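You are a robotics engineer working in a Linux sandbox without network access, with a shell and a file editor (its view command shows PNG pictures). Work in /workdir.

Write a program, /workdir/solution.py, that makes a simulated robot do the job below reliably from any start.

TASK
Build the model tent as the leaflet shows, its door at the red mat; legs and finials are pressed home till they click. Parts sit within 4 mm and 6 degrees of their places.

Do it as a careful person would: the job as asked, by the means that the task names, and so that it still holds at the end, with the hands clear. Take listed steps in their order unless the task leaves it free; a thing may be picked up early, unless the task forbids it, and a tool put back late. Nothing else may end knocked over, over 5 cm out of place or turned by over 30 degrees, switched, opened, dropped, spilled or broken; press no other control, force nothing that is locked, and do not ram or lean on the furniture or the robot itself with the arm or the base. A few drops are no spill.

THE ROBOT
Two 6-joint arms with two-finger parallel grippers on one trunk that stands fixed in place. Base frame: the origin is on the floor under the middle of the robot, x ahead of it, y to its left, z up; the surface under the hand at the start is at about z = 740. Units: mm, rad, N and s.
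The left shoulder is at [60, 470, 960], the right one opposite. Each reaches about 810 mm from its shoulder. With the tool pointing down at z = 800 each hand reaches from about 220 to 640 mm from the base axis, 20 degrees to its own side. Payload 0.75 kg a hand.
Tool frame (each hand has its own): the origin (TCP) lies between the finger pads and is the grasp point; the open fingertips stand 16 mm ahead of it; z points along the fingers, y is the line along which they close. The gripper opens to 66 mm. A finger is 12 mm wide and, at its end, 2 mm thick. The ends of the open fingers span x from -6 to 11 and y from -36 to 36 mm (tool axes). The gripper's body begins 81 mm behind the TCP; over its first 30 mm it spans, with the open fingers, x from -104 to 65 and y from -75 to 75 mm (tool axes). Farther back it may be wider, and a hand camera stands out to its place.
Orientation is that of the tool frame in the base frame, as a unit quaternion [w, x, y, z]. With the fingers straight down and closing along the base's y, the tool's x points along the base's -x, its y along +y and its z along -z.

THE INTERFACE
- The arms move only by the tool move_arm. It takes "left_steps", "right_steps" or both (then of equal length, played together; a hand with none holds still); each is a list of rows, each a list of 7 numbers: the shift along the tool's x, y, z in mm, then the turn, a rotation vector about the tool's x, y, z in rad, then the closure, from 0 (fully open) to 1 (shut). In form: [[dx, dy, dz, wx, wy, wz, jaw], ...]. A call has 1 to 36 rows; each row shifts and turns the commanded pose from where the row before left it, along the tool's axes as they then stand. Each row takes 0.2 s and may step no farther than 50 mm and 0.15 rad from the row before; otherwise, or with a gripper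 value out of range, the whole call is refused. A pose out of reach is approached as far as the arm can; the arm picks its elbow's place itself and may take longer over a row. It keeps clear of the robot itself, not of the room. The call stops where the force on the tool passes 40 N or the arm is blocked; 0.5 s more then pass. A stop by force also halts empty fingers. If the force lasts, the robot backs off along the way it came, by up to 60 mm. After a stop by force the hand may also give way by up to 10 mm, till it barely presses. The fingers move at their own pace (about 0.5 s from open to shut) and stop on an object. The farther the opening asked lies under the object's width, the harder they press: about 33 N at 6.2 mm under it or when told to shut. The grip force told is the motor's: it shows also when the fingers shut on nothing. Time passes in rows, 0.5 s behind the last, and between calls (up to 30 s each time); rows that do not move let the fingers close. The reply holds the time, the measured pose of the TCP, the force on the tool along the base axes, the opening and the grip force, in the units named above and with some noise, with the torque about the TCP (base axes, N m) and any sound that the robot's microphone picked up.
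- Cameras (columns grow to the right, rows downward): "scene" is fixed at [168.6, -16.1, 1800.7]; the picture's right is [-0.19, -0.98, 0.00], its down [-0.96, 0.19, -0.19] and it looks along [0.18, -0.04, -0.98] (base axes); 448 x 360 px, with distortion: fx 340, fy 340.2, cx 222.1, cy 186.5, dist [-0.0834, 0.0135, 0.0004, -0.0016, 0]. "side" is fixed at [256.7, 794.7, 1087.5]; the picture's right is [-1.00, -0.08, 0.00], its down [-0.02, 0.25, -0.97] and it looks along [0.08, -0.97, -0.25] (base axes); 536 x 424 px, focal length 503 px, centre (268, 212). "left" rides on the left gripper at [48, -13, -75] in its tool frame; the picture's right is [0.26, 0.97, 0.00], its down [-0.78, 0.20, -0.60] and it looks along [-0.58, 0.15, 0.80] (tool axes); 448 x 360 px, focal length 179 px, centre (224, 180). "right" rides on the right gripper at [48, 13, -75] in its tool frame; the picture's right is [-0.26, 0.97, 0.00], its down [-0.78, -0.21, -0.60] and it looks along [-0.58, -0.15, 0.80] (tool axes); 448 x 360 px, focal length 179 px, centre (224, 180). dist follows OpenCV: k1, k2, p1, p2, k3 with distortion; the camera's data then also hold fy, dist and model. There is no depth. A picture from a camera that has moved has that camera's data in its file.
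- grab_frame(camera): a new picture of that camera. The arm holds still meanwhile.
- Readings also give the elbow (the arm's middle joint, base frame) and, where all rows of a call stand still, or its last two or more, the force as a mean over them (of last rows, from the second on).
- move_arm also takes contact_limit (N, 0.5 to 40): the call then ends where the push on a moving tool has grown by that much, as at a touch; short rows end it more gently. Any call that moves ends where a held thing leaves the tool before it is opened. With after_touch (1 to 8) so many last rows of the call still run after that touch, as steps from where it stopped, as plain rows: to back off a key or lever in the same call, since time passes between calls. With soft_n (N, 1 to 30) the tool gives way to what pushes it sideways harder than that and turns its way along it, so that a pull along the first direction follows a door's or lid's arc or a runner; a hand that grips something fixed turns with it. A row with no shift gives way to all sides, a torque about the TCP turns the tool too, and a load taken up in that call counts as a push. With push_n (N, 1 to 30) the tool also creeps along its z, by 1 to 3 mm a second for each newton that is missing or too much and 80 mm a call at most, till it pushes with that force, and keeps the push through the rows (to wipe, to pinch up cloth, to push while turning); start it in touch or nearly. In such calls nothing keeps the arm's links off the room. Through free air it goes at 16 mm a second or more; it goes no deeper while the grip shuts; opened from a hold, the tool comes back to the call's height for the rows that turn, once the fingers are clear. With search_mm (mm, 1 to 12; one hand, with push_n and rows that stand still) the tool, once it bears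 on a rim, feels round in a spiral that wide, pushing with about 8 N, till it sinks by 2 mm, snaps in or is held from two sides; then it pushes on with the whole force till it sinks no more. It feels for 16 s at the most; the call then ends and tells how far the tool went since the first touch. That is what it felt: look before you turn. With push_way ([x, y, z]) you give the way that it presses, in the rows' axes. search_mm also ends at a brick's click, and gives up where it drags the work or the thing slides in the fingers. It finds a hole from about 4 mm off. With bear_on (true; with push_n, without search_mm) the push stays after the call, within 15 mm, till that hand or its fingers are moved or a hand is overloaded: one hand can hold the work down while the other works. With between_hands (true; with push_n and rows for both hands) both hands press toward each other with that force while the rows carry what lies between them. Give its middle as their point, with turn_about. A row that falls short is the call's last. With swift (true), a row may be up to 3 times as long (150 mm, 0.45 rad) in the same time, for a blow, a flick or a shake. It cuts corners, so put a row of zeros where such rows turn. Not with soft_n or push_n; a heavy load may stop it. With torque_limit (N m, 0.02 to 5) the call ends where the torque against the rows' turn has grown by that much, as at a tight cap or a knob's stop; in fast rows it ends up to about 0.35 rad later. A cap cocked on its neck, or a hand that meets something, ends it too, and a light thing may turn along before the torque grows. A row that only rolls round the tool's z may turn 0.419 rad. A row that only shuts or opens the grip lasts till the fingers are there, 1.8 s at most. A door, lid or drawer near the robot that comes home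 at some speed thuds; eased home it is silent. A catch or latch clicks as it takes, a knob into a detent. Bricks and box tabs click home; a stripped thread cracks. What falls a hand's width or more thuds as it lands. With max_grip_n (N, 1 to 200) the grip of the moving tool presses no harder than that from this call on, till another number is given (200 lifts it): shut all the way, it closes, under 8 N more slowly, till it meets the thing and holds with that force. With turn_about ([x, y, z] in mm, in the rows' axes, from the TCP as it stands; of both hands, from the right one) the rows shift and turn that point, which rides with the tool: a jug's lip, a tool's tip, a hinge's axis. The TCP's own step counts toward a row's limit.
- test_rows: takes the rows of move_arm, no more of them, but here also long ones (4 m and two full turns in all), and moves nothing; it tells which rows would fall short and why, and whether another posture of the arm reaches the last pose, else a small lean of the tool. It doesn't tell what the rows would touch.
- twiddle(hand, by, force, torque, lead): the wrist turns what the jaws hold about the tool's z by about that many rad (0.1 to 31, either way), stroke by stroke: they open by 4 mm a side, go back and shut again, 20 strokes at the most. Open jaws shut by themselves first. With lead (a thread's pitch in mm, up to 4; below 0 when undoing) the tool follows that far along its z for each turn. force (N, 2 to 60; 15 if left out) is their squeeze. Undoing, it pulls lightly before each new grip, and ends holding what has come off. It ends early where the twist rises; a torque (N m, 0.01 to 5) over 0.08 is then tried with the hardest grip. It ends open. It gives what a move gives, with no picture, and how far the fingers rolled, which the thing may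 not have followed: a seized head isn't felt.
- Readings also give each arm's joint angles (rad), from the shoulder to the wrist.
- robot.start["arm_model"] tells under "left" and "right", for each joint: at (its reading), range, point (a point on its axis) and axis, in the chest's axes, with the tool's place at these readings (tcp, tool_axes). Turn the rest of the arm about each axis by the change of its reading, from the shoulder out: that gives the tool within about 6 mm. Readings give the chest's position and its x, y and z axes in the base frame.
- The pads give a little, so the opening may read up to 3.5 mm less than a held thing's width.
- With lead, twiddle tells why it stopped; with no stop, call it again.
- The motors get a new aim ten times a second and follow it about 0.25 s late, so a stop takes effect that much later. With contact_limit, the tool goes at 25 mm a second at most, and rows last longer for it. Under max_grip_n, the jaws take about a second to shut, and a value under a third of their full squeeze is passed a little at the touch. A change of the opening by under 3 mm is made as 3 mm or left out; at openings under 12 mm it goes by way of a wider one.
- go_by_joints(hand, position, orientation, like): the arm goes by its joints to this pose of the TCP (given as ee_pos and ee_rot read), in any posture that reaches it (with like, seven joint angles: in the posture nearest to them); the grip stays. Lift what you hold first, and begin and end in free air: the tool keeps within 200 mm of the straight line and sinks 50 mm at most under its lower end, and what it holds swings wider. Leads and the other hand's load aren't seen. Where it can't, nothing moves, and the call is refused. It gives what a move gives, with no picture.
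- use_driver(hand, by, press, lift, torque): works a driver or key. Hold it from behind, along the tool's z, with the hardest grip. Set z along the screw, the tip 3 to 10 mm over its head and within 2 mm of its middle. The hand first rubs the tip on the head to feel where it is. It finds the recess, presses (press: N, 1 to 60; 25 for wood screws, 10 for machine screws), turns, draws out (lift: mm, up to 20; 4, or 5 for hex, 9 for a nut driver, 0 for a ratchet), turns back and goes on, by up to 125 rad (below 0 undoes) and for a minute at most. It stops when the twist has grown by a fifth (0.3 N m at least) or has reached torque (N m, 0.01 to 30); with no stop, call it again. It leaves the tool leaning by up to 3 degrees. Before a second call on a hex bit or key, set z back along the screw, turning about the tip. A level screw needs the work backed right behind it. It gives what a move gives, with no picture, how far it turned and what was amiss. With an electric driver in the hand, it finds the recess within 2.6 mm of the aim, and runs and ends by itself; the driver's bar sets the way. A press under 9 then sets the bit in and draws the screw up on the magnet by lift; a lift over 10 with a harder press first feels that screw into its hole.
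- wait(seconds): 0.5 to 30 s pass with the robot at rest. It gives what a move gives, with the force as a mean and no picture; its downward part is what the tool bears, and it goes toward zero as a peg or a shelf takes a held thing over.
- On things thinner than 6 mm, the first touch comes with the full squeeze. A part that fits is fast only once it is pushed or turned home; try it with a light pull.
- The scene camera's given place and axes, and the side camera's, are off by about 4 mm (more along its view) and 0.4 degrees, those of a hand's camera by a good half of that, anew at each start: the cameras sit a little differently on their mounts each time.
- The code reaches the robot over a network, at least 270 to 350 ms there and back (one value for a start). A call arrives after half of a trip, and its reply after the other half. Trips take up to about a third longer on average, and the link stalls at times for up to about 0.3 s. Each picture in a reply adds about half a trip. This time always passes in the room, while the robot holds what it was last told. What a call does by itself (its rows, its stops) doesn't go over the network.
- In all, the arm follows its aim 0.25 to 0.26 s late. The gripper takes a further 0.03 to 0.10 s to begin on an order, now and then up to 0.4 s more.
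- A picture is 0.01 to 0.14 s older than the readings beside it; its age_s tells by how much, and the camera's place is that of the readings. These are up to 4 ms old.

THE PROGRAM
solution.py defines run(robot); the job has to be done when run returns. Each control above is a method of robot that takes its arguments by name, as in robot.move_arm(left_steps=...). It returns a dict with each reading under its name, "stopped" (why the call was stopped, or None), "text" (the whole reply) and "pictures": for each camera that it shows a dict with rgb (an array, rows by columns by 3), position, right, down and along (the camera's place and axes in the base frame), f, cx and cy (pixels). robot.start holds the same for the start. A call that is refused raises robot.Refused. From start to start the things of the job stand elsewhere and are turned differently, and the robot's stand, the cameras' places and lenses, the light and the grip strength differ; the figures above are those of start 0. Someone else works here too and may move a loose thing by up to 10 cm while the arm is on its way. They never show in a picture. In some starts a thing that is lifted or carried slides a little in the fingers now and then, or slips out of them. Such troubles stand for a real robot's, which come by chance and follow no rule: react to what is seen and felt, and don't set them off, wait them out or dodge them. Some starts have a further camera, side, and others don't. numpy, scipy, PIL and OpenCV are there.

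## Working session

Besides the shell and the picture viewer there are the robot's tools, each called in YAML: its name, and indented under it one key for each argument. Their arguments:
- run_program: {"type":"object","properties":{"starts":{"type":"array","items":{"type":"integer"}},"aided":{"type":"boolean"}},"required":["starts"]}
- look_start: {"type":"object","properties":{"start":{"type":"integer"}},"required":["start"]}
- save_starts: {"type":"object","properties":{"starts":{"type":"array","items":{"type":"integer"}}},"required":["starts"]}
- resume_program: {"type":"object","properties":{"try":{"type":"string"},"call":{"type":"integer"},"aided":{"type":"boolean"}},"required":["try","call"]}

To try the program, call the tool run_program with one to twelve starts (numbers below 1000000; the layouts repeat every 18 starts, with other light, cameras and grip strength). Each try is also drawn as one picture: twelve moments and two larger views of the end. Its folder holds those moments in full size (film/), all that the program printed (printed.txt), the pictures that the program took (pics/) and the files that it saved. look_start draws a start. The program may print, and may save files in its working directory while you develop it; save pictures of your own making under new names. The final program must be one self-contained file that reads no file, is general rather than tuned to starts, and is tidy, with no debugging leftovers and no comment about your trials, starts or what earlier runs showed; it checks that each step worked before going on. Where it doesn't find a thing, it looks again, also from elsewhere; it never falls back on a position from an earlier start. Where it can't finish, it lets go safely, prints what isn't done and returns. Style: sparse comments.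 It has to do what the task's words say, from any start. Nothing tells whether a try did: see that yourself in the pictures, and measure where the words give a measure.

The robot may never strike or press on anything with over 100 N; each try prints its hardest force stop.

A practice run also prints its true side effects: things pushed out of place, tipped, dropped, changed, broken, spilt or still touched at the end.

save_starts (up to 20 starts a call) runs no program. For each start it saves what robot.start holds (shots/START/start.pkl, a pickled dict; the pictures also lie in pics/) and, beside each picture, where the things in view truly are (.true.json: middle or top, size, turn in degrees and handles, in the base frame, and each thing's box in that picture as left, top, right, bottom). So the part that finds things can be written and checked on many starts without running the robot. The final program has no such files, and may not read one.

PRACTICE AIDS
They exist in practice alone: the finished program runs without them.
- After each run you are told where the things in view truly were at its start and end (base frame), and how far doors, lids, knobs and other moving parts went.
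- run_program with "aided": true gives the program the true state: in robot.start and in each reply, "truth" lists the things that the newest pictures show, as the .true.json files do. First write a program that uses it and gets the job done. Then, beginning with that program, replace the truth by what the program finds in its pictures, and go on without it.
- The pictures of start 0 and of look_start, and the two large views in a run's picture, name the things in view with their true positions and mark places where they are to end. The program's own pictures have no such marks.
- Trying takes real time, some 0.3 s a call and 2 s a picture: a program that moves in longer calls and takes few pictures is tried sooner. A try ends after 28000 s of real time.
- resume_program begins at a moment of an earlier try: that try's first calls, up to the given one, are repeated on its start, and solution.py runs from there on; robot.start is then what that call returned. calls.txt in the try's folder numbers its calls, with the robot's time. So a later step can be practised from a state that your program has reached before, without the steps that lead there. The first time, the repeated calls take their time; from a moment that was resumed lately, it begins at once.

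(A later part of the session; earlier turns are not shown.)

View /workdir/v/a.png

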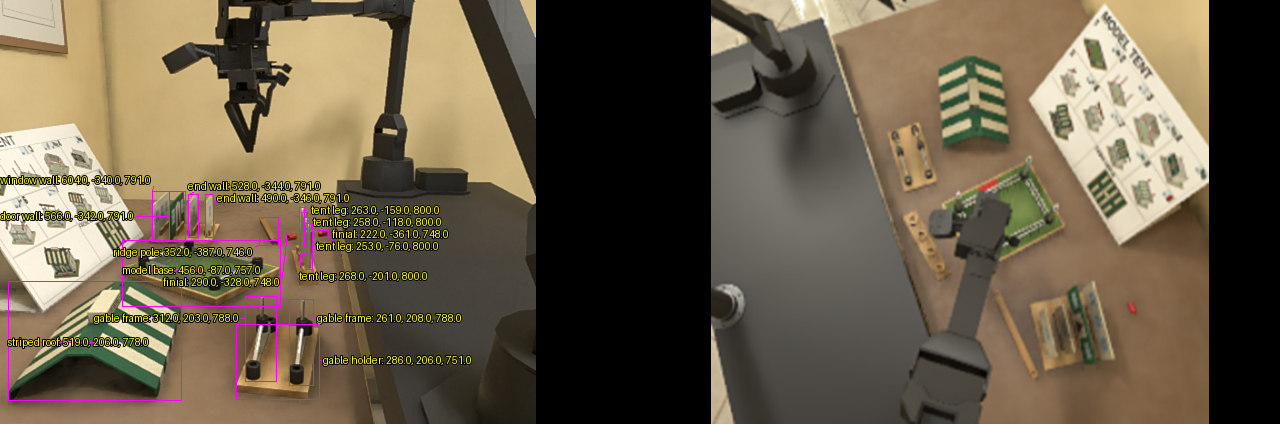

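```bash
cd /workdir; ls; wc -l src/*.py; cat solution.py; cat src/a_geo.py src/b_shapes.py
```

```text
__pycache__
arm0.py
cal1.py
cal2.py
cal3.py
cal3.txt
cal_items.pkl
cal_starts.pkl
dims.json
err1.py
feas.py
feas2.py
feas3.py
fin.py
fing.py
fing2.py
fit0.py
fr1.py
fr2.py
fr3.py
geo.py
id1.py
ih.py
kin.py
lay.py
lg.sh
lib0.py
lib1.py
models.py
mount.pkl
ov.py
pal1.py
pal2.py
paper.py
pics
reach.pkl
runs
sh1.py
shots
solution.py
spy.py
src
src_old1
start0
sv.py
t1.py
t2.py
tl.py
ts1.py
ts2.py
ts3.py
ts4.py
v
vis0.py
   98 src/a_geo.py
  155 src/b_shapes.py
   87 src/c_kin.py
  301 src/d_view.py
  189 src/e_world.py
  173 src/f_arm.py
   72 src/g_kit.py
  210 src/h_site.py
  137 src/i_plan.py
  209 src/j_hand.py
  112 src/k_build.py
 1743 total
import sys; sys.path.insert(0,'/workdir')
import spy, k_build as M
def run(robot): spy.run(robot,M,lambda r: M.Builder(r).build())
"""Builds the model tent: legs, walls, gable frames, ridge pole, roof and finials.

Shape models of the kit are fitted to the edges in the pictures, and one Kalman filter keeps the
places of the parts together with the errors of the arms and cameras. Grips are chosen by reach and
clearance; the base is drawn nearer, or a part is passed on, where no single grip serves.
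Units are mm, rad and N.
"""
import itertools
from collections import namedtuple

import cv2
import numpy as np
from scipy.spatial import ConvexHull, cKDTree
from scipy.spatial.transform import Rotation

TABLE = 740.0
EAST, NORTH, UP = np.eye(3)
BOTH = (-1, 1)
DEG = np.pi / 180
RANDOM = np.random.default_rng(0)


class Setback(Exception):
    """A step went wrong in a way that another attempt may mend."""


# ---------------------------------------------------------------- geometry

def rot(v):
    return cv2.Rodrigues(np.asarray(v, float))[0]


def rotvec(R):
    return Rotation.from_matrix(R).as_rotvec()


def norm(v):
    return np.linalg.norm(v, axis=-1)


def pose(p=(0, 0, 0), R=None):
    T = np.eye(4)
    T[:3, 3] = p
    if R is not None:
        T[:3, :3] = R
    return T


def flat(x, y, z, yaw=0.0):
    """Level poses; the arguments may be arrays."""
    T = np.zeros(np.broadcast(x, y, z, yaw).shape + (4, 4)) + np.eye(4)
    T[..., 0, 0] = T[..., 1, 1] = np.cos(yaw)
    T[..., 1, 0], T[..., 0, 1] = np.sin(yaw), -np.sin(yaw)
    T[..., 0, 3], T[..., 1, 3], T[..., 2, 3] = x, y, z
    return T


def inv(T):
    return np.linalg.inv(T)


def apply(T, pts):
    if np.ndim(pts) == 1:
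        return T[..., :3, :3] @ np.asarray(pts, float) + T[..., :3, 3]
    return np.asarray(pts) @ np.swapaxes(T[..., :3, :3], -1, -2) + T[..., None, :3, 3]


def yaw_of(T):
    return np.arctan2(T[..., 1, 0] - T[..., 0, 1], T[..., 0, 0] + T[..., 1, 1])


def wrap(a, period=2 * np.pi):
    return (a + period / 2) % period - period / 2


def twist(d):
    return pose(d[:3], rot(d[3:]))


def untwist(T):
    return np.r_[T[:3, 3], rotvec(T[:3, :3])]


def adjoint(T):
    """Carries a small twist from the frame T into the outer frame."""
    R = T[:3, :3]
    return np.block([[R, np.cross(T[:3, 3], R.T).T], [np.zeros((3, 3)), R]])


def shifted(T, v):
    T = np.array(T)
    T[..., :3, 3] += v
    return T


def blend(A, B, t):
    d = untwist(inv(A) @ B)
    return A @ twist(d * t)
from a_geo import *
# ---------------------------------------------------------------- shapes

MATERIALS = ['unknown', 'table', 'wood', 'lawn', 'red', 'black', 'hole', 'metal', 'cream', 'green',
             'glass', 'canvas', 'finger', 'paper', 'robot']
MAT = {name: i for i, name in enumerate(MATERIALS)}


class Solid:
    """A convex body of one material."""

    def __init__(self, pts, material):
        self.pts, self.material = np.array(pts, float), MAT[material]
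        hull = ConvexHull(self.pts)
        same = np.abs(hull.equations[:, None] - hull.equations[None]).max(2) < 1e-5
        first, face = np.unique(same.argmax(1), return_inverse=True)
        self.planes = hull.equations[first]
        self.triangles = self.pts[hull.simplices]
        self.edges = np.array([(*np.delete(tri, k), face[i], face[j])
                               for i, tri in enumerate(hull.simplices)
                               for k, j in enumerate(hull.neighbors[i]) if face[i] < face[j]])


class Shape:
    def __init__(self, solids):
        self.solids = [Solid(*s) for s in solids]
        self.pts = np.vstack([s.pts for s in self.solids])
        self.first = np.cumsum([0] + [len(s.pts) for s in self.solids])[:-1]
        self.ends = np.vstack([s.edges[:, :2] + k for s, k in zip(self.solids, self.first)])
        self.normals = np.vstack([s.planes[s.edges[:, 2:], :3] for s in self.solids])
        self.crease = (self.normals[:, 0] * self.normals[:, 1]).sum(1) < 0.8
        self.middle = (self.pts.min(0) + self.pts.max(0)) / 2
        self.hull = self.pts[ConvexHull(self.pts).vertices]
        self.skins = {}

    def skin(self, step):
        """Points spread over the surface, about step apart."""
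        if step not in self.skins:
            pts = [self.hull]
            for a, b, c in np.vstack([s.triangles for s in self.solids]):
                n = int(max(norm(b - a), norm(c - a), norm(c - b)) / step * 1.5) + 1
                i, j = np.tril_indices(n + 1)
                pts.append(a + np.outer(i / n, b - a) + np.outer(j / n, c - b))
            pts = np.vstack(pts)
            self.skins[step] = pts[np.unique(np.round(pts / step), axis=0, return_index=True)[1]]
        return self.skins[step]

    def distance(self, pts):
        """About how far the points lie outside the shape."""
        return np.min([(pts @ s.planes[:, :3].T + s.planes[:, 3]).max(-1) for s in self.solids], 0)


def box(*spans):
    return list(itertools.product(*[(-s, s) if np.isscalar(s) else s for s in spans]))


def lathe(profile, x=0, y=0, n=20):
    a = np.arange(n) * 2 * np.pi / n
    return np.vstack([np.c_[x + r * np.cos(a), y + r * np.sin(a), np.full(n, z)] for r, z in profile])


def drum(r, z0, z1, x=0, y=0, n=20):
    return lathe([(r, z0), (r, z1)], x, y, n)


PAINT = 0.05


def base_solids():
    yield box(120, 90, (3.2, 15.1)), 'wood'
    yield box(116.1, 85.9, (15, 15.1 + PAINT)), 'lawn'
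    yield box(26.1, (-85.2, -67.6), (15, 15.7)), 'red'
    rail = [(2.25, 15.1), (5.8, 15.1), (5.8, 28.3), (3.9, 28.3), (2.25, 23.4)]
    for a, b in itertools.product(BOTH, BOTH):
        yield drum(10.4, 15.1, 35, 90 * a, 60 * b), 'black'
        yield [(76 * s, 60 * a + w * b, z) for s in BOTH for w, z in rail], 'metal'
        yield [(90 * a + w * b, 46 * s, z) for s in BOTH for w, z in rail], 'metal'


def plain_wall_solids(half, windows):
    yield box(half, 2, (0, 82)), 'cream'
    for x in windows:
        yield box((x - 13.5, x + 13.5), 2 + PAINT, (36.2, 64.3)), 'glass'


def door_wall_solids():
    yield box(78, 2, (0, 82)), 'green'
    yield box(25.1, 2 + PAINT, (1, 66)) + box((0,), 2 + PAINT, (74.2,)), 'cream'
    yield box(18.9, 2 + 2 * PAINT, (1,)) + box((0,), 2 + 2 * PAINT, (55,)), 'black'
    for x in (-51.7, 51.7):
        yield box((x - 15.2, x + 15.2), 2 + PAINT, (34.2, 66.1)), 'glass'


def gable_solids():
    yield drum(7.95, 30.1, 49.6), 'black'
    yield lathe([(2.5, 49.6), (2.5, 74), (1.2, 77)], n=12), 'metal'
    yield box(1, 52, (3.9, 16.3)) + box(1, 7, (40.6,)), 'canvas'
    ring = np.arange(12) * np.pi / 6
    for s in BOTH:
        yield drum(8.95, 0, 16.7, 0, 60 * s), 'black'
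        yield [(1.85 * np.cos(a), s * y, z + 1.85 * np.sin(a))
               for a in ring for y, z in ((52, 16.3), (7, 40.6))], 'metal'


def roof_solids():
    def slope(x, s, thick):
        return [(a, s * y, z + t) for a in x for y, z in ((12.9, 60.5), (82.8, 14.6)) for t in thick]

    yield box(108, 12.9, (58.5, 60.5)), 'green'
    yield box(34.6, 12, (60.5, 76)), 'cream'
    for s in BOTH:
        yield slope((-108, 108), s, (-2, 0)), 'green'
        yield box(108, (80.8 * s, 82.8 * s), (1, 14.3)), 'green'
        yield drum(3.7, 60, 60.5 + PAINT, 90 * s, n=12), 'unknown'
        for x in (-72, -24, 24, 72):
            yield slope((x - 12.1, x + 12.1), s, (0, PAINT)), 'cream'
            yield box((x - 12.1, x + 12.1), (82 * s, (82.8 + PAINT) * s), (1, 14.6)), 'cream'


def finger_solids(s):
    blade = box((-1.8, 8.3), (0, 1.4), (15.2,)) + box((-27.2, 23.2), (6.7, 33.5), (-59.2,))
    knuckle = [(x, y, z) for y in (14.3, 29.6) for x, z in
               ((15.3, -37.3), (22.2, -41.3), (25.2, -48.2), (25.2, -80), (-24.7, -80), (-24.7, -63))]
    tip, root = np.array(blade).reshape(2, 4, 3)
    waist = tip + (root - tip) * 0.7
    return [(np.vstack(pts) * [1, s, 1], material) for pts, material in
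            (((tip, waist), 'finger'), ((waist, root), 'robot'), (knuckle, 'robot'))]


LEG_PLACES = [-63, -21, 21, 63]
WALL_PLACES = [-57, -19, 19, 57]
SHAPES = {kind: Shape(solids) for kind, solids in {
    'base': base_solids(),
    'leg': [(drum(6, 0, 86.2), 'metal'), (lathe([(4.1, 86.2), (4.1, 97.1), (2.8, 100)]), 'metal')],
    'end wall': plain_wall_solids(48, [0]),
    'window wall': plain_wall_solids(78, [-46.9, 0, 46.9]),
    'door wall': door_wall_solids(),
    'gable frame': gable_solids(),
    'ridge pole': [(box(101, 8, (0.5, 12)), 'wood')] + [
        (drum(3.3, 0.5 - PAINT, 12 + PAINT, 90 * s, n=12), 'hole') for s in BOTH],
    'roof': roof_solids(),
    'finial': [(drum(7, 0, 13), 'red'),
               (lathe([(7, 12.6), (8.1, 14.8), (8.5, 17.2), (8.1, 19.7), (6.3, 22.2), (0.3, 27)]), 'red')],
    'leg holder': [(box(85, 18, (0.5, 10)), 'wood')] + [(drum(11, 10, 25.9, x), 'wood') for x in LEG_PLACES],
    'wall holder': [(box(70, 72, (0.2, 9.8)), 'wood')] + [
        (box(40.1, (y + 3.1 * s, y + 7.35 * s), (9.8, 23.7)), 'wood') for y in WALL_PLACES for s in BOTH],
    'gable holder': [(box(80, 42, (0.4, 9.8)), 'wood')],
    'leaflet': [(box((0, 2), 205, (0,)) + box((135, 137), 205, (268,)), 'paper')],
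    'finger-': finger_solids(-1),
    'finger+': finger_solids(1),
    'palm': [(box((-30, 30), 76, (-103, -81)), 'robot'), (box(36, 34, (-235, -100)), 'robot'),
             (box((-104, -30), 25, (-140, -84)), 'robot')],
    'camera': [(box((30, 65), 36, (-120, -80)), 'robot')],
    'link': [(box(32, 32, (-20, 320)), 'robot')],
}.items()}
```

```bash
cd /workdir; cat src/c_kin.py src/d_view.py
```

```text
from b_shapes import *
# ---------------------------------------------------------------- arm kinematics

SHOULDER = {'left': np.array([60.0, 470, 960]), 'right': np.array([60.0, -470, 960])}
UPPER_ARM, CRANK, FOREARM, WRIST = 305.8, 0.1962, 300.0, 199.7
LOWEST = np.array([-2.4, -1.2, 0.33, -2.6, 0.2, -3.0])
HIGHEST = np.array([2.4, 1.215, 2.75, 2.6, 2.15, 3.0])


def about_y(a):
    return rot([0, a, 0])


def about_z(a):
    return rot([0, 0, a])


def chain(side, q):
    """The tool's pose, the joints' twists in the base frame, and the poses of the two long links."""
    waist = about_z(q[0])
    upper = pose(SHOULDER[side], waist @ about_y(q[1] + CRANK))
    fore = pose(apply(upper, UP * UPPER_ARM), waist @ about_y(q[1] + q[2]))
    wrist = apply(fore, UP * FOREARM)
    rolled = fore[:3, :3] @ about_z(q[3])
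    R = rolled @ about_y(q[4]) @ about_z(q[5])
    axes = np.array([UP, waist[:, 1], waist[:, 1], rolled[:, 2], rolled[:, 1], R[:, 2]])
    points = np.array([upper[:3, 3], upper[:3, 3], fore[:3, 3], wrist, wrist, wrist])
    return pose(wrist + R[:, 2] * WRIST, R), np.c_[np.cross(points, axes), axes].T, (upper, fore)


def joints_for(side, T):
    """Joint angles for tool poses, and the room in mm that the wrist has left to reach out."""
    w = T[..., :3, 3] - T[..., :3, 2] * WRIST - SHOULDER[side]
    out, far = norm(w[..., :2]), norm(w)
    waist = np.arctan2(w[..., 1], w[..., 0])
    bend = np.arccos(np.clip((UPPER_ARM ** 2 + far ** 2 - FOREARM ** 2) / (2 * UPPER_ARM * far), -1, 1))
    upper = np.arctan2(out, w[..., 2]) - bend
    fore = np.arctan2(out - UPPER_ARM * np.sin(upper), w[..., 2] - UPPER_ARM * np.cos(upper)) % (2 * np.pi)
    c, s, cf, sf = (a[..., None] for a in (np.cos(waist), np.sin(waist), np.cos(fore), np.sin(fore)))
    radial = c * T[..., 0, :3] + s * T[..., 1, :3]
    x, y, z = cf * radial - sf * T[..., 2, :3], c * T[..., 1, :3] - s * T[..., 0, :3], sf * radial + cf * T[..., 2, :3]
    q = np.stack([waist, upper - CRANK, fore - upper + CRANK, np.arctan2(y[..., 2], x[..., 2]),
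                  np.arccos(np.clip(z[..., 2], -1, 1)), np.arctan2(z[..., 1], -z[..., 0])], -1)
    return q, UPPER_ARM + FOREARM - 1.5 - far


def spare(side, T):
    """How far, about in mm, tool poses lie within the arm's range."""
    q, room = joints_for(side, T)
    slack = np.minimum(q - LOWEST, HIGHEST - q) * [400, 250, 400, 80, 100, 80]
    return np.minimum(room, slack.min(-1))


def tool_pose(point, closing, approach):
    return pose(point, np.array([np.cross(closing, approach), closing, approach]).T)


def hand_parts(opening):
    return [(SHAPES['finger-'], pose(-NORTH * opening / 2)), (SHAPES['finger+'], pose(NORTH * opening / 2)),
            (SHAPES['palm'], pose()), (SHAPES['camera'], pose())]


def hand_skin(opening):
    return np.vstack([apply(T, shape.skin(6 if i < 2 else 12)) for i, (shape, T) in enumerate(hand_parts(opening))])


class Relief:
    """A height map of things, widened by a margin."""

    CELL, CORNER, SIZE = 2.0, np.array([-200.0, -800.0]), (600, 800)

    def __init__(self, things, margin=4.0, floor=TABLE):
        top = np.full(self.SIZE, floor, np.float32)
        for shape, T in things:
            pts = apply(T, shape.skin(1.9))
            np.maximum.at(top, self.cells(pts), pts[:, 2].astype(np.float32))
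        width = 2 * round(margin / self.CELL) + 1
        self.top = cv2.dilate(top, cv2.getStructuringElement(cv2.MORPH_ELLIPSE, (width, width)))

    def cells(self, pts):
        return tuple(np.clip((pts[..., k] - self.CORNER[k]) / self.CELL, 0, self.SIZE[k] - 1).astype(int)
                     for k in (0, 1))

    def clearance(self, T, pts):
        """The least height of the points over the relief, for each pose."""
        pts = apply(T.astype(np.float32), pts.astype(np.float32))
        return (pts[..., 2] - self.top[self.cells(pts)]).min(-1)
from c_kin import *
# ---------------------------------------------------------------- pictures

# Brightness, red over green and green over blue, as logarithms: means, spreads and correlations.
PALETTE = np.array([
    [4.90, 0.12, 0.22, 0.70, 0.20, 0.22, 0.0, 0.0, 0.3],  # unknown
    [4.90, 0.228, 0.252, 0.16, 0.026, 0.033, -0.6, -0.5, 0.8],  # table
    [5.00, 0.25, 0.39, 0.25, 0.036, 0.068, -0.6, -0.5, 0.8],  # wood
    [4.74, -0.12, 0.57, 0.18, 0.05, 0.08, 0.0, 0.0, -0.3],  # lawn
    [4.70, 0.90, 0.19, 0.20, 0.18, 0.07, -0.4, -0.5, 0.1],  # red
    [4.00, 0.09, 0.18, 0.38, 0.08, 0.11, 0.1, -0.3, 0.2],  # black
    [3.90, 0.30, 0.42, 0.45, 0.14, 0.22, -0.2, 0.0, 0.5],  # hole
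    [4.96, 0.10, 0.22, 0.35, 0.10, 0.13, 0.0, -0.6, 0.2],  # metal
    [5.24, 0.115, 0.225, 0.26, 0.032, 0.048, -0.55, -0.45, 0.75],  # cream
    [4.40, -0.37, 0.37, 0.21, 0.17, 0.07, 0.0, -0.3, -0.2],  # green
    [4.94, -0.01, 0.07, 0.24, 0.055, 0.06, -0.2, -0.4, 0.7],  # glass
    [4.73, 0.175, 0.30, 0.22, 0.05, 0.08, -0.5, -0.5, 0.75],  # canvas
    [3.85, 0.15, 0.23, 0.30, 0.055, 0.09, 0.0, 0.0, 0.7],  # finger
    [5.45, 0.04, 0.08, 0.15, 0.04, 0.06, -0.3, -0.3, 0.7],  # paper
    [4.10, 0.09, 0.14, 0.42, 0.06, 0.10, 0.0, 0.0, 0.7],  # robot
])
TONES, SHADE = PALETTE[:, :3], np.array([-0.7, 0.07, 0.12])
WHITEN = np.array([np.linalg.cholesky(inv(np.outer(row[3:6], row[3:6]) * np.r_[1, row[6:]][[[0, 1, 2], [1, 0, 3], [2, 3, 0]]]))
                   for row in PALETTE])
# Materials that look alike share a class.
CLASSES = ['unknown', 'table', 'wood', 'lawn', 'red', 'black', 'metal', 'cream', 'green', 'glass', 'paper']
LIKE = {'hole': 'black', 'finger': 'black', 'robot': 'black', 'canvas': 'metal'}
CLASS_OF = np.array([CLASSES.index(LIKE.get(name, name)) for name in MATERIALS])
ODDS = {'unknown': 0.3, 'table': 2, 'metal': 0.3, 'canvas': 0.05, 'hole': 0.1, 'glass': 0.3}


def tone(rgb):
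    logs = np.log(np.maximum(rgb, 0) + 10)
    return np.stack([logs.mean(-1), logs[..., 0] - logs[..., 1], logs[..., 1] - logs[..., 2]], -1)


def camera_pose(picture):
    u, _, v = np.linalg.svd(np.array([picture['right'], picture['down'], picture['along']], float).T)
    return pose(picture['position'], u @ v)


def pick_rows(table, rows):
    return {key: column[rows] for key, column in table.items()}


class View:
    """One picture. A scene is a list of shapes, each with its pose in the camera's frame."""

    def __init__(self, picture, camera):
        rgb, self.f, self.camera = picture['rgb'], picture['f'], camera
        self.centre = np.array([picture['cx'], picture['cy']]) - 0.5
        if 'dist' in picture:
            lens = [np.array([[self.f, 0, self.centre[0]], [0, fy, self.centre[1]], [0, 0, 1]])
                    for fy in (picture.get('fy', self.f), self.f)]
            rgb = cv2.undistort(rgb, lens[0], np.array(picture['dist'], float), None, lens[1])
        self.rgb, self.size = rgb.astype(np.float32), np.array(rgb.shape[1::-1])
        self.tones = tone(cv2.GaussianBlur(self.rgb, (0, 0), 0.7))
        self.T = camera_pose(picture)

    def pixel(self, X):
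        return self.centre + self.f * X[..., :2] / np.maximum(X[..., 2:], 1.0)

    def rays(self, u):
        return np.c_[(u - self.centre) / self.f, np.ones(len(u))]

    def slopes(self, X):
        """How the pixels of points move with a small twist in the camera's frame."""
        J = np.zeros((len(X), 2, 3))
        J[:, 0, 0] = J[:, 1, 1] = self.f / X[:, 2]
        J[:, :, 2] = -self.f * X[:, :2] / X[:, 2:] ** 2
        return np.concatenate([J, np.cross(X[:, None], J)], 2)

    def cast(self, scene, u):
        """The depth, material, face and shape that the pixels u should show."""
        rays = self.rays(u)
        depth = (TABLE - self.T[2, 3]) / np.minimum(rays @ self.T[2, :3], -1e-4) + 0.3
        x, y, _ = apply(self.T, rays * depth[:, None]).T
        material = np.where((x > 195) & (x < 790) & (abs(y) < 600), MAT['table'], MAT['unknown'])
        face, owner, count = np.full(len(u), -1), np.full(len(u), -1), itertools.count()
        for index, (shape, T) in enumerate(scene):
            X = apply(T, shape.pts)
            U = self.pixel(X)
            low, high = np.minimum.reduceat(U, shape.first), np.maximum.reduceat(U, shape.first)
            ahead = np.maximum.reduceat(X[:, 2], shape.first) > 5
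            near = np.flatnonzero(((u >= low.min(0)) & (u <= high.max(0))).all(1))
            ux, uy = u[near].T
            for i in np.flatnonzero(ahead) if len(near) else ():
                j = near[(ux >= low[i, 0]) & (ux <= high[i, 0]) & (uy >= low[i, 1]) & (uy <= high[i, 1])]
                if not len(j):
                    continue
                solid = shape.solids[i]
                normals = solid.planes[:, :3] @ T[:3, :3].T
                rate = rays[j] @ normals.T + 1e-12
                t = (normals @ T[:3, 3] - solid.planes[:, 3]) / rate
                entry = np.where(rate < 0, t, -1e9)
                side, entry = entry.argmax(1), entry.max(1)
                hit = (entry <= np.where(rate > 0, t, 1e9).min(1)) & (entry < depth[j]) & (entry > 0)
                j = j[hit]
                depth[j], material[j], owner[j] = entry[hit], solid.material, index
                face[j] = next(count) * 1000 + side[hit]
        return depth, material, face, owner

    def outline(self, scene, wanted, step=3.0):
        """Points along the edges that the wanted shapes should show, with the materials on both sides."""
        found = [(np.zeros(0, int), np.zeros(0, int), np.zeros((0, 3)), np.zeros((0, 2)))]
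        for index in wanted:
            shape, T = scene[index]
            X = apply(T, shape.pts)[shape.ends]
            facing = (shape.normals @ T[:3, :3].T * X[:, :1]).sum(2) < 0
            U = self.pixel(X)
            length = norm(U[:, 1] - U[:, 0])
            edge = np.flatnonzero(((facing[:, 0] != facing[:, 1]) | (facing.any(1) & shape.crease))
                                  & (X[:, :, 2].min(1) > 3) & (length > 0.3)
                                  & (U.max(1) > 0).all(1) & (U.min(1) < self.size).all(1))
            if not len(edge):
                continue
            spans = np.minimum(length[edge], 900)
            ends = np.cumsum(spans)
            at = np.arange(step / 2, ends[-1], step)
            k = np.searchsorted(ends, at)
            t, edge = 1 - (ends[k] - at) / spans[k], edge[k]
            t = t * X[edge, 0, 2] / (t * X[edge, 0, 2] + (1 - t) * X[edge, 1, 2])
            along = (U[edge, 1] - U[edge, 0]) / length[edge, None]
            found.append((np.full(len(edge), index), edge, X[edge, 0] + (X[edge, 1] - X[edge, 0]) * t[:, None],
                          along[:, ::-1] * [1, -1]))
        marks = dict(zip(('owner', 'edge', 'X', 'normal'), map(np.concatenate, zip(*found))))
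        u = self.pixel(marks['X'])
        inside = ((u > 3) & (u < self.size - 4)).all(1)
        marks, u = pick_rows(marks, inside), u[inside]
        beside = 1.3 * marks['normal']
        depth, material, face, owner = (a.reshape(3, -1) for a in self.cast(scene, np.vstack([u, u - beside, u + beside])))
        own, z = owner[1:] == marks['owner'], marks['X'][:, 2]
        shown = (depth[0] > z - 0.6) & (face[1] != face[2]) & own.any(0) & (own | (depth[1:] > z - 3)).all(0)
        of_robot = np.isin(material[1:], [MAT['finger'], MAT['robot']])
        shown &= ~of_robot.all(0) & ~(own & (material[1:] == MAT['robot'])).any(0)
        marks['sides'] = np.where(material[1:] == MAT['robot'], MAT['unknown'], material[1:]).T
        marks, u = pick_rows(marks, shown), u[shown]
        i, j = cKDTree(u).query_pairs(step * 0.7, output_type='ndarray').T
        normal = marks['normal']
        double = ((abs(((u[i] - u[j]) * normal[i]).sum(1)) < 0.5) & (marks['edge'][i] != marks['edge'][j])
                  & (abs((normal[i] * normal[j]).sum(1)) > 0.97))
        return pick_rows(marks, ~np.isin(np.arange(len(u)), j[double]))

    def balance(self, scene):
        """Finds the colour cast from the surfaces that should be in view, and how the table's gloss varies it."""
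        u = np.stack(np.meshgrid(*(np.arange(4, n, 8) for n in self.size)), -1)
        material = self.cast(scene, u.reshape(-1, 2))[1].reshape(u.shape[:2])
        off = self.tones[u[..., 1], u[..., 0]] - TONES[material]
        sure = np.isin(material, [MAT[name] for name in ('table', 'wood', 'lawn', 'cream')])
        self.tint, gloss, self.maps = np.zeros(3), np.zeros_like(off), {}
        if sure.sum() > 20:
            self.tint = np.median(off[sure], 0)
            for _ in range(6):
                weights = np.exp(-0.5 * norm((off[sure] - self.tint) / [0.4, 0.07, 0.09]) ** 2) + 1e-9
                self.tint = np.average(off[sure], 0, weights)
        off -= self.tint
        for _ in range(4):
            weights = np.exp(-0.5 * norm((off - gloss) / [0.25, 0.04, 0.04]) ** 2) * (material == MAT['table'])
            sums = cv2.GaussianBlur(np.dstack([off * weights[..., None], weights]), (0, 0), 2)
            gloss = sums[..., :3] / (sums[..., 3:] + 0.03)
        self.tint = cv2.resize((self.tint + gloss).astype(np.float32), tuple(self.size))

    def chances(self, blur):
        """For each class of material, how likely each pixel shows it."""
        if 0 not in self.maps:
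            tones = (self.tones - self.tint).astype(np.float32)
            p = np.zeros((len(CLASSES),) + tones.shape[:2], np.float32)
            for name, mean, whiten, k in zip(MATERIALS, TONES, WHITEN, CLASS_OF):
                off = cv2.transform(tones, np.c_[whiten.T, -whiten.T @ mean]) ** 2
                fit = 1 / (1 + (off[..., 0] + off[..., 1] + off[..., 2]) / 5)
                p[k] += ODDS.get(name, 1) * float(np.linalg.det(whiten)) * (fit * fit) ** 2
            self.maps[0] = p / p.sum(0)
            self.maps[0][0] = 0
        if blur not in self.maps:
            self.maps[blur] = np.stack([cv2.GaussianBlur(p, (0, 0), blur) for p in self.maps[0]])
        return self.maps[blur]

    def index(self, u):
        x, y = (np.clip(u[..., k] + 0.5, 0, self.size[k] - 1).astype(np.int32) for k in (0, 1))
        return y * self.size[0] + x

    def contrast(self, marks, u, blur):
        """How well the materials on both sides of the marks agree with the picture, were they at u."""
        maps = self.chances(blur).ravel()
        first, second = CLASS_OF[marks['sides']].T * self.size.prod()
        step = ((blur + 1) * marks['normal']).astype(np.float32)
        back, on = self.index(u - step), self.index(u + step)
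        return (maps[back + first] - maps[back + second] + maps[on + second] - maps[on + first]).sum(-1)

    def coarse_fit(self, marks, cov):
        """The twist of a rigid group, within its uncertainty, that shows the most contrast."""
        rows = np.flatnonzero(np.diff(CLASS_OF[marks['sides']])[:, 0])
        marks = pick_rows(marks, RANDOM.permutation(rows)[:300])
        scale, axes = np.linalg.eigh(cov)
        root = axes * np.sqrt(np.maximum(scale, 0))
        moves = (self.slopes(marks['X']) @ root).reshape(-1, 6).astype(np.float32)
        u = self.pixel(marks['X']).astype(np.float32)
        spread = np.sqrt((moves ** 2).sum() / max(len(u), 1))
        mean, scatter = np.zeros(6), np.eye(6)
        for blur in (5, 5, 3, 3, 2, 1, 1)[0 if spread > 7 else 2 if spread > 3.5 else 4:]:
            z = mean + RANDOM.standard_normal((1200, 6)) @ np.linalg.cholesky(scatter).T
            z[0] = mean
            shifts = (z.astype(np.float32) @ moves.T).reshape(len(z), -1, 2)
            best = z[np.argsort(0.5 * norm(z) ** 2 - self.contrast(marks, u + shifts, blur))[:30]]
            mean = best[:8].mean(0)
            scatter = (best - mean).T @ (best - mean) / 25 + 1e-4 * np.eye(6)
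        return root @ mean

    def edges(self, marks, u, reach):
        """Up to three edges across each mark: their offsets in pixels, and how well they suit its materials."""
        t = np.arange(-reach - 2, reach + 2.01, 0.5)
        normal, line = marks['normal'], 0
        for k in (-1, 0, 1):
            at = ((u + k * normal[:, ::-1] * [1, -1])[:, None] + t[:, None] * normal[:, None]).astype(np.float32)
            line = line + cv2.remap(self.rgb, at, None, cv2.INTER_LINEAR, borderMode=cv2.BORDER_REPLICATE) / 3
        steep = norm(line[:, 4:-2] - line[:, 2:-4])
        before, here, after = steep[:, :-2], steep[:, 1:-1], steep[:, 2:]
        tones = tone(line) - self.tint.reshape(-1, 3)[self.index(u), None]

        def misfit(tones, material):
            lit, shaded = (norm((tones - shade - TONES[material][:, None]) @ WHITEN[material]) ** 2 for shade in (0, SHADE))
            off = np.minimum(lit, 3 + shaded / 4)
            return np.where((material == MAT['unknown'])[:, None], 2, np.minimum(off, 9 + 3 * np.sqrt(off)))

        a, b = marks['sides'].T
        right = misfit(tones[:, 1:-7], a) + misfit(tones[:, 7:-1], b)
        swapped = misfit(tones[:, 1:-7], b) + misfit(tones[:, 7:-1], a)
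        order = np.where((a == b)[:, None], 0.4, 1 / (1 + np.exp(np.clip((right - swapped) / 2, -20, 20))))
        suits = here ** 2 / (here ** 2 + 144) / (1 + (right / 14) ** 2) * order * (here >= before) * (here > after)
        offset = t[4:-4] + 0.25 * (after - before) / np.maximum(2 * here - before - after, 1e-6)
        best = np.argsort(-suits, 1)[:, :3]
        return np.take_along_axis(offset, best, 1), np.take_along_axis(suits, best, 1)

    def evidence(self, scene):
        """For each class and pixel, how much better it explains the pixel than the bare table does."""
        p = self.chances(0)
        gain = np.log((p + 0.1) / (0.2 + 0.6 * p[CLASSES.index('table')]))
        gain[CLASSES.index('table')] -= 0.3
        gain[CLASSES.index('metal')] = np.maximum(gain[CLASSES.index('metal')], 0)
        u = np.stack(np.meshgrid(*(np.arange(0.5, n, 2) for n in self.size)), -1)
        bare = (self.cast(scene, u.reshape(-1, 2))[1] == MAT['table']).reshape(u.shape[:2]).astype(np.uint8)
        bare = cv2.resize(bare, tuple(self.size), interpolation=cv2.INTER_NEAREST)
        plain = cv2.erode(bare * (self.chances(1)[CLASSES.index('table')] > 0.6), np.ones((7, 7)))
        top = np.zeros_like(bare)
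        if plain.any():
            cv2.fillConvexPoly(top, cv2.convexHull(cv2.findNonZero(plain)), 1)
        hidden = 1 - cv2.erode(bare, np.ones((3, 3))) * cv2.dilate(top, np.ones((5, 5)))
        hidden[[0, -1]] = hidden[:, [0, -1]] = 1
        gain[0], gain[:, hidden > 0] = 0, 0
        return gain

    def template(self, group, T, count):
        """Points on a group of shapes and on the table around it, the classes they should show, and their area."""
        placed = inv(self.T) @ T
        group = [(shape, placed @ local) for shape, local in group]
        corners = self.pixel(np.vstack([apply(T, shape.hull) for shape, T in group])).clip(-100, self.size + 100)
        step = max(np.sqrt(cv2.contourArea(cv2.convexHull(corners.astype(np.float32))) / count), 0.7)
        rim = int(np.ceil(2 / step))
        grid = np.stack(np.meshgrid(*(np.arange(a - rim * step, b + (rim + 1) * step, step)
                                      for a, b in zip(corners.min(0), corners.max(0)))), -1)
        u = grid.reshape(-1, 2) + RANDOM.uniform(-0.4, 0.4, (grid[..., 0].size, 2)) * step
        depth, material, _, owner = self.cast(group, u)
        body = (owner >= 0).reshape(grid.shape[:2]).astype(np.uint8)
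        keep = cv2.dilate(body, np.ones((2 * rim + 1,) * 2)).ravel() > 0
        classes = np.where(owner >= 0, CLASS_OF[material], CLASSES.index('table'))
        return apply(inv(placed), self.rays(u[keep]) * depth[keep, None]), classes[keep], step ** 2

    def scores(self, gain, poses, pts, classes, area):
        u = self.pixel(apply((inv(self.T) @ poses).astype(np.float32), pts.astype(np.float32)))
        return gain.ravel()[classes * self.size.prod() + self.index(u)].sum(-1) * area

    def likely_places(self, gain, group, around, reach):
        """A few spots on the table that show the colours of a group of shapes."""
        pts, classes, _ = self.template(group, flat(*around, TABLE), 150)
        pts = apply(flat(0, 0, 0, RANDOM.uniform(0, 2 * np.pi, len(pts))), pts[:, None])[:, 0]
        places = np.array(box(*[np.arange(-reach, reach + 1, 12)] * 2)) + around
        places = places[(abs(places - [470, 0]) < [280, 600]).all(1)]
        scores = self.scores(np.maximum(gain, 0), flat(*places.T, TABLE), pts, classes, 1)
        for _ in range(4):
            if scores.max() > 0:
                yield places[scores.argmax()]
                scores[norm(places - places[scores.argmax()]) < 55] = 0

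    def polish(self, gain, group, T, count, span, steps, turn):
        """The best of the level poses around T: its score, the pose, and the score per pixel."""
        offsets = np.array(box(*[np.linspace(-span, span, steps)] * 2, [-turn * DEG, 0, turn * DEG]))
        poses = flat(*(T[:2, 3] + offsets[:, :2]).T, TABLE, yaw_of(T) + offsets[:, 2])
        pts, classes, area = self.template(group, T, count)
        scores = self.scores(gain, poses, pts, classes, area)
        return scores.max(), poses[scores.argmax()], scores.max() / (len(pts) * area + 1)

    def search(self, gain, group, around, reach):
        """The level poses of a group of shapes that the evidence favours, the best first."""
        wide = np.stack([cv2.dilate(layer, np.ones((2, 2))) for layer in gain])
        found = [self.polish(wide, group, flat(*place, TABLE, yaw), 100, 33, 12, 6)
                 for place in self.likely_places(gain, group, around, reach) for yaw in np.arange(0, 360, 18) * DEG]
        for keep, count, span, turn in ((8, 300, 6, 3), (4, 900, 3, 1.5), (2, 1500, 1.5, 0.7)):
            found.sort(key=lambda entry: -entry[0])
            poses = [T for _, T, _ in found[:keep]] + [T @ flat(0, 0, 0, np.pi) for _, T, _ in found[:1]]
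            found = [self.polish(gain, group, T, count, span, 5, turn) for T in poses]
        return sorted(found, key=lambda entry: -entry[0])
```

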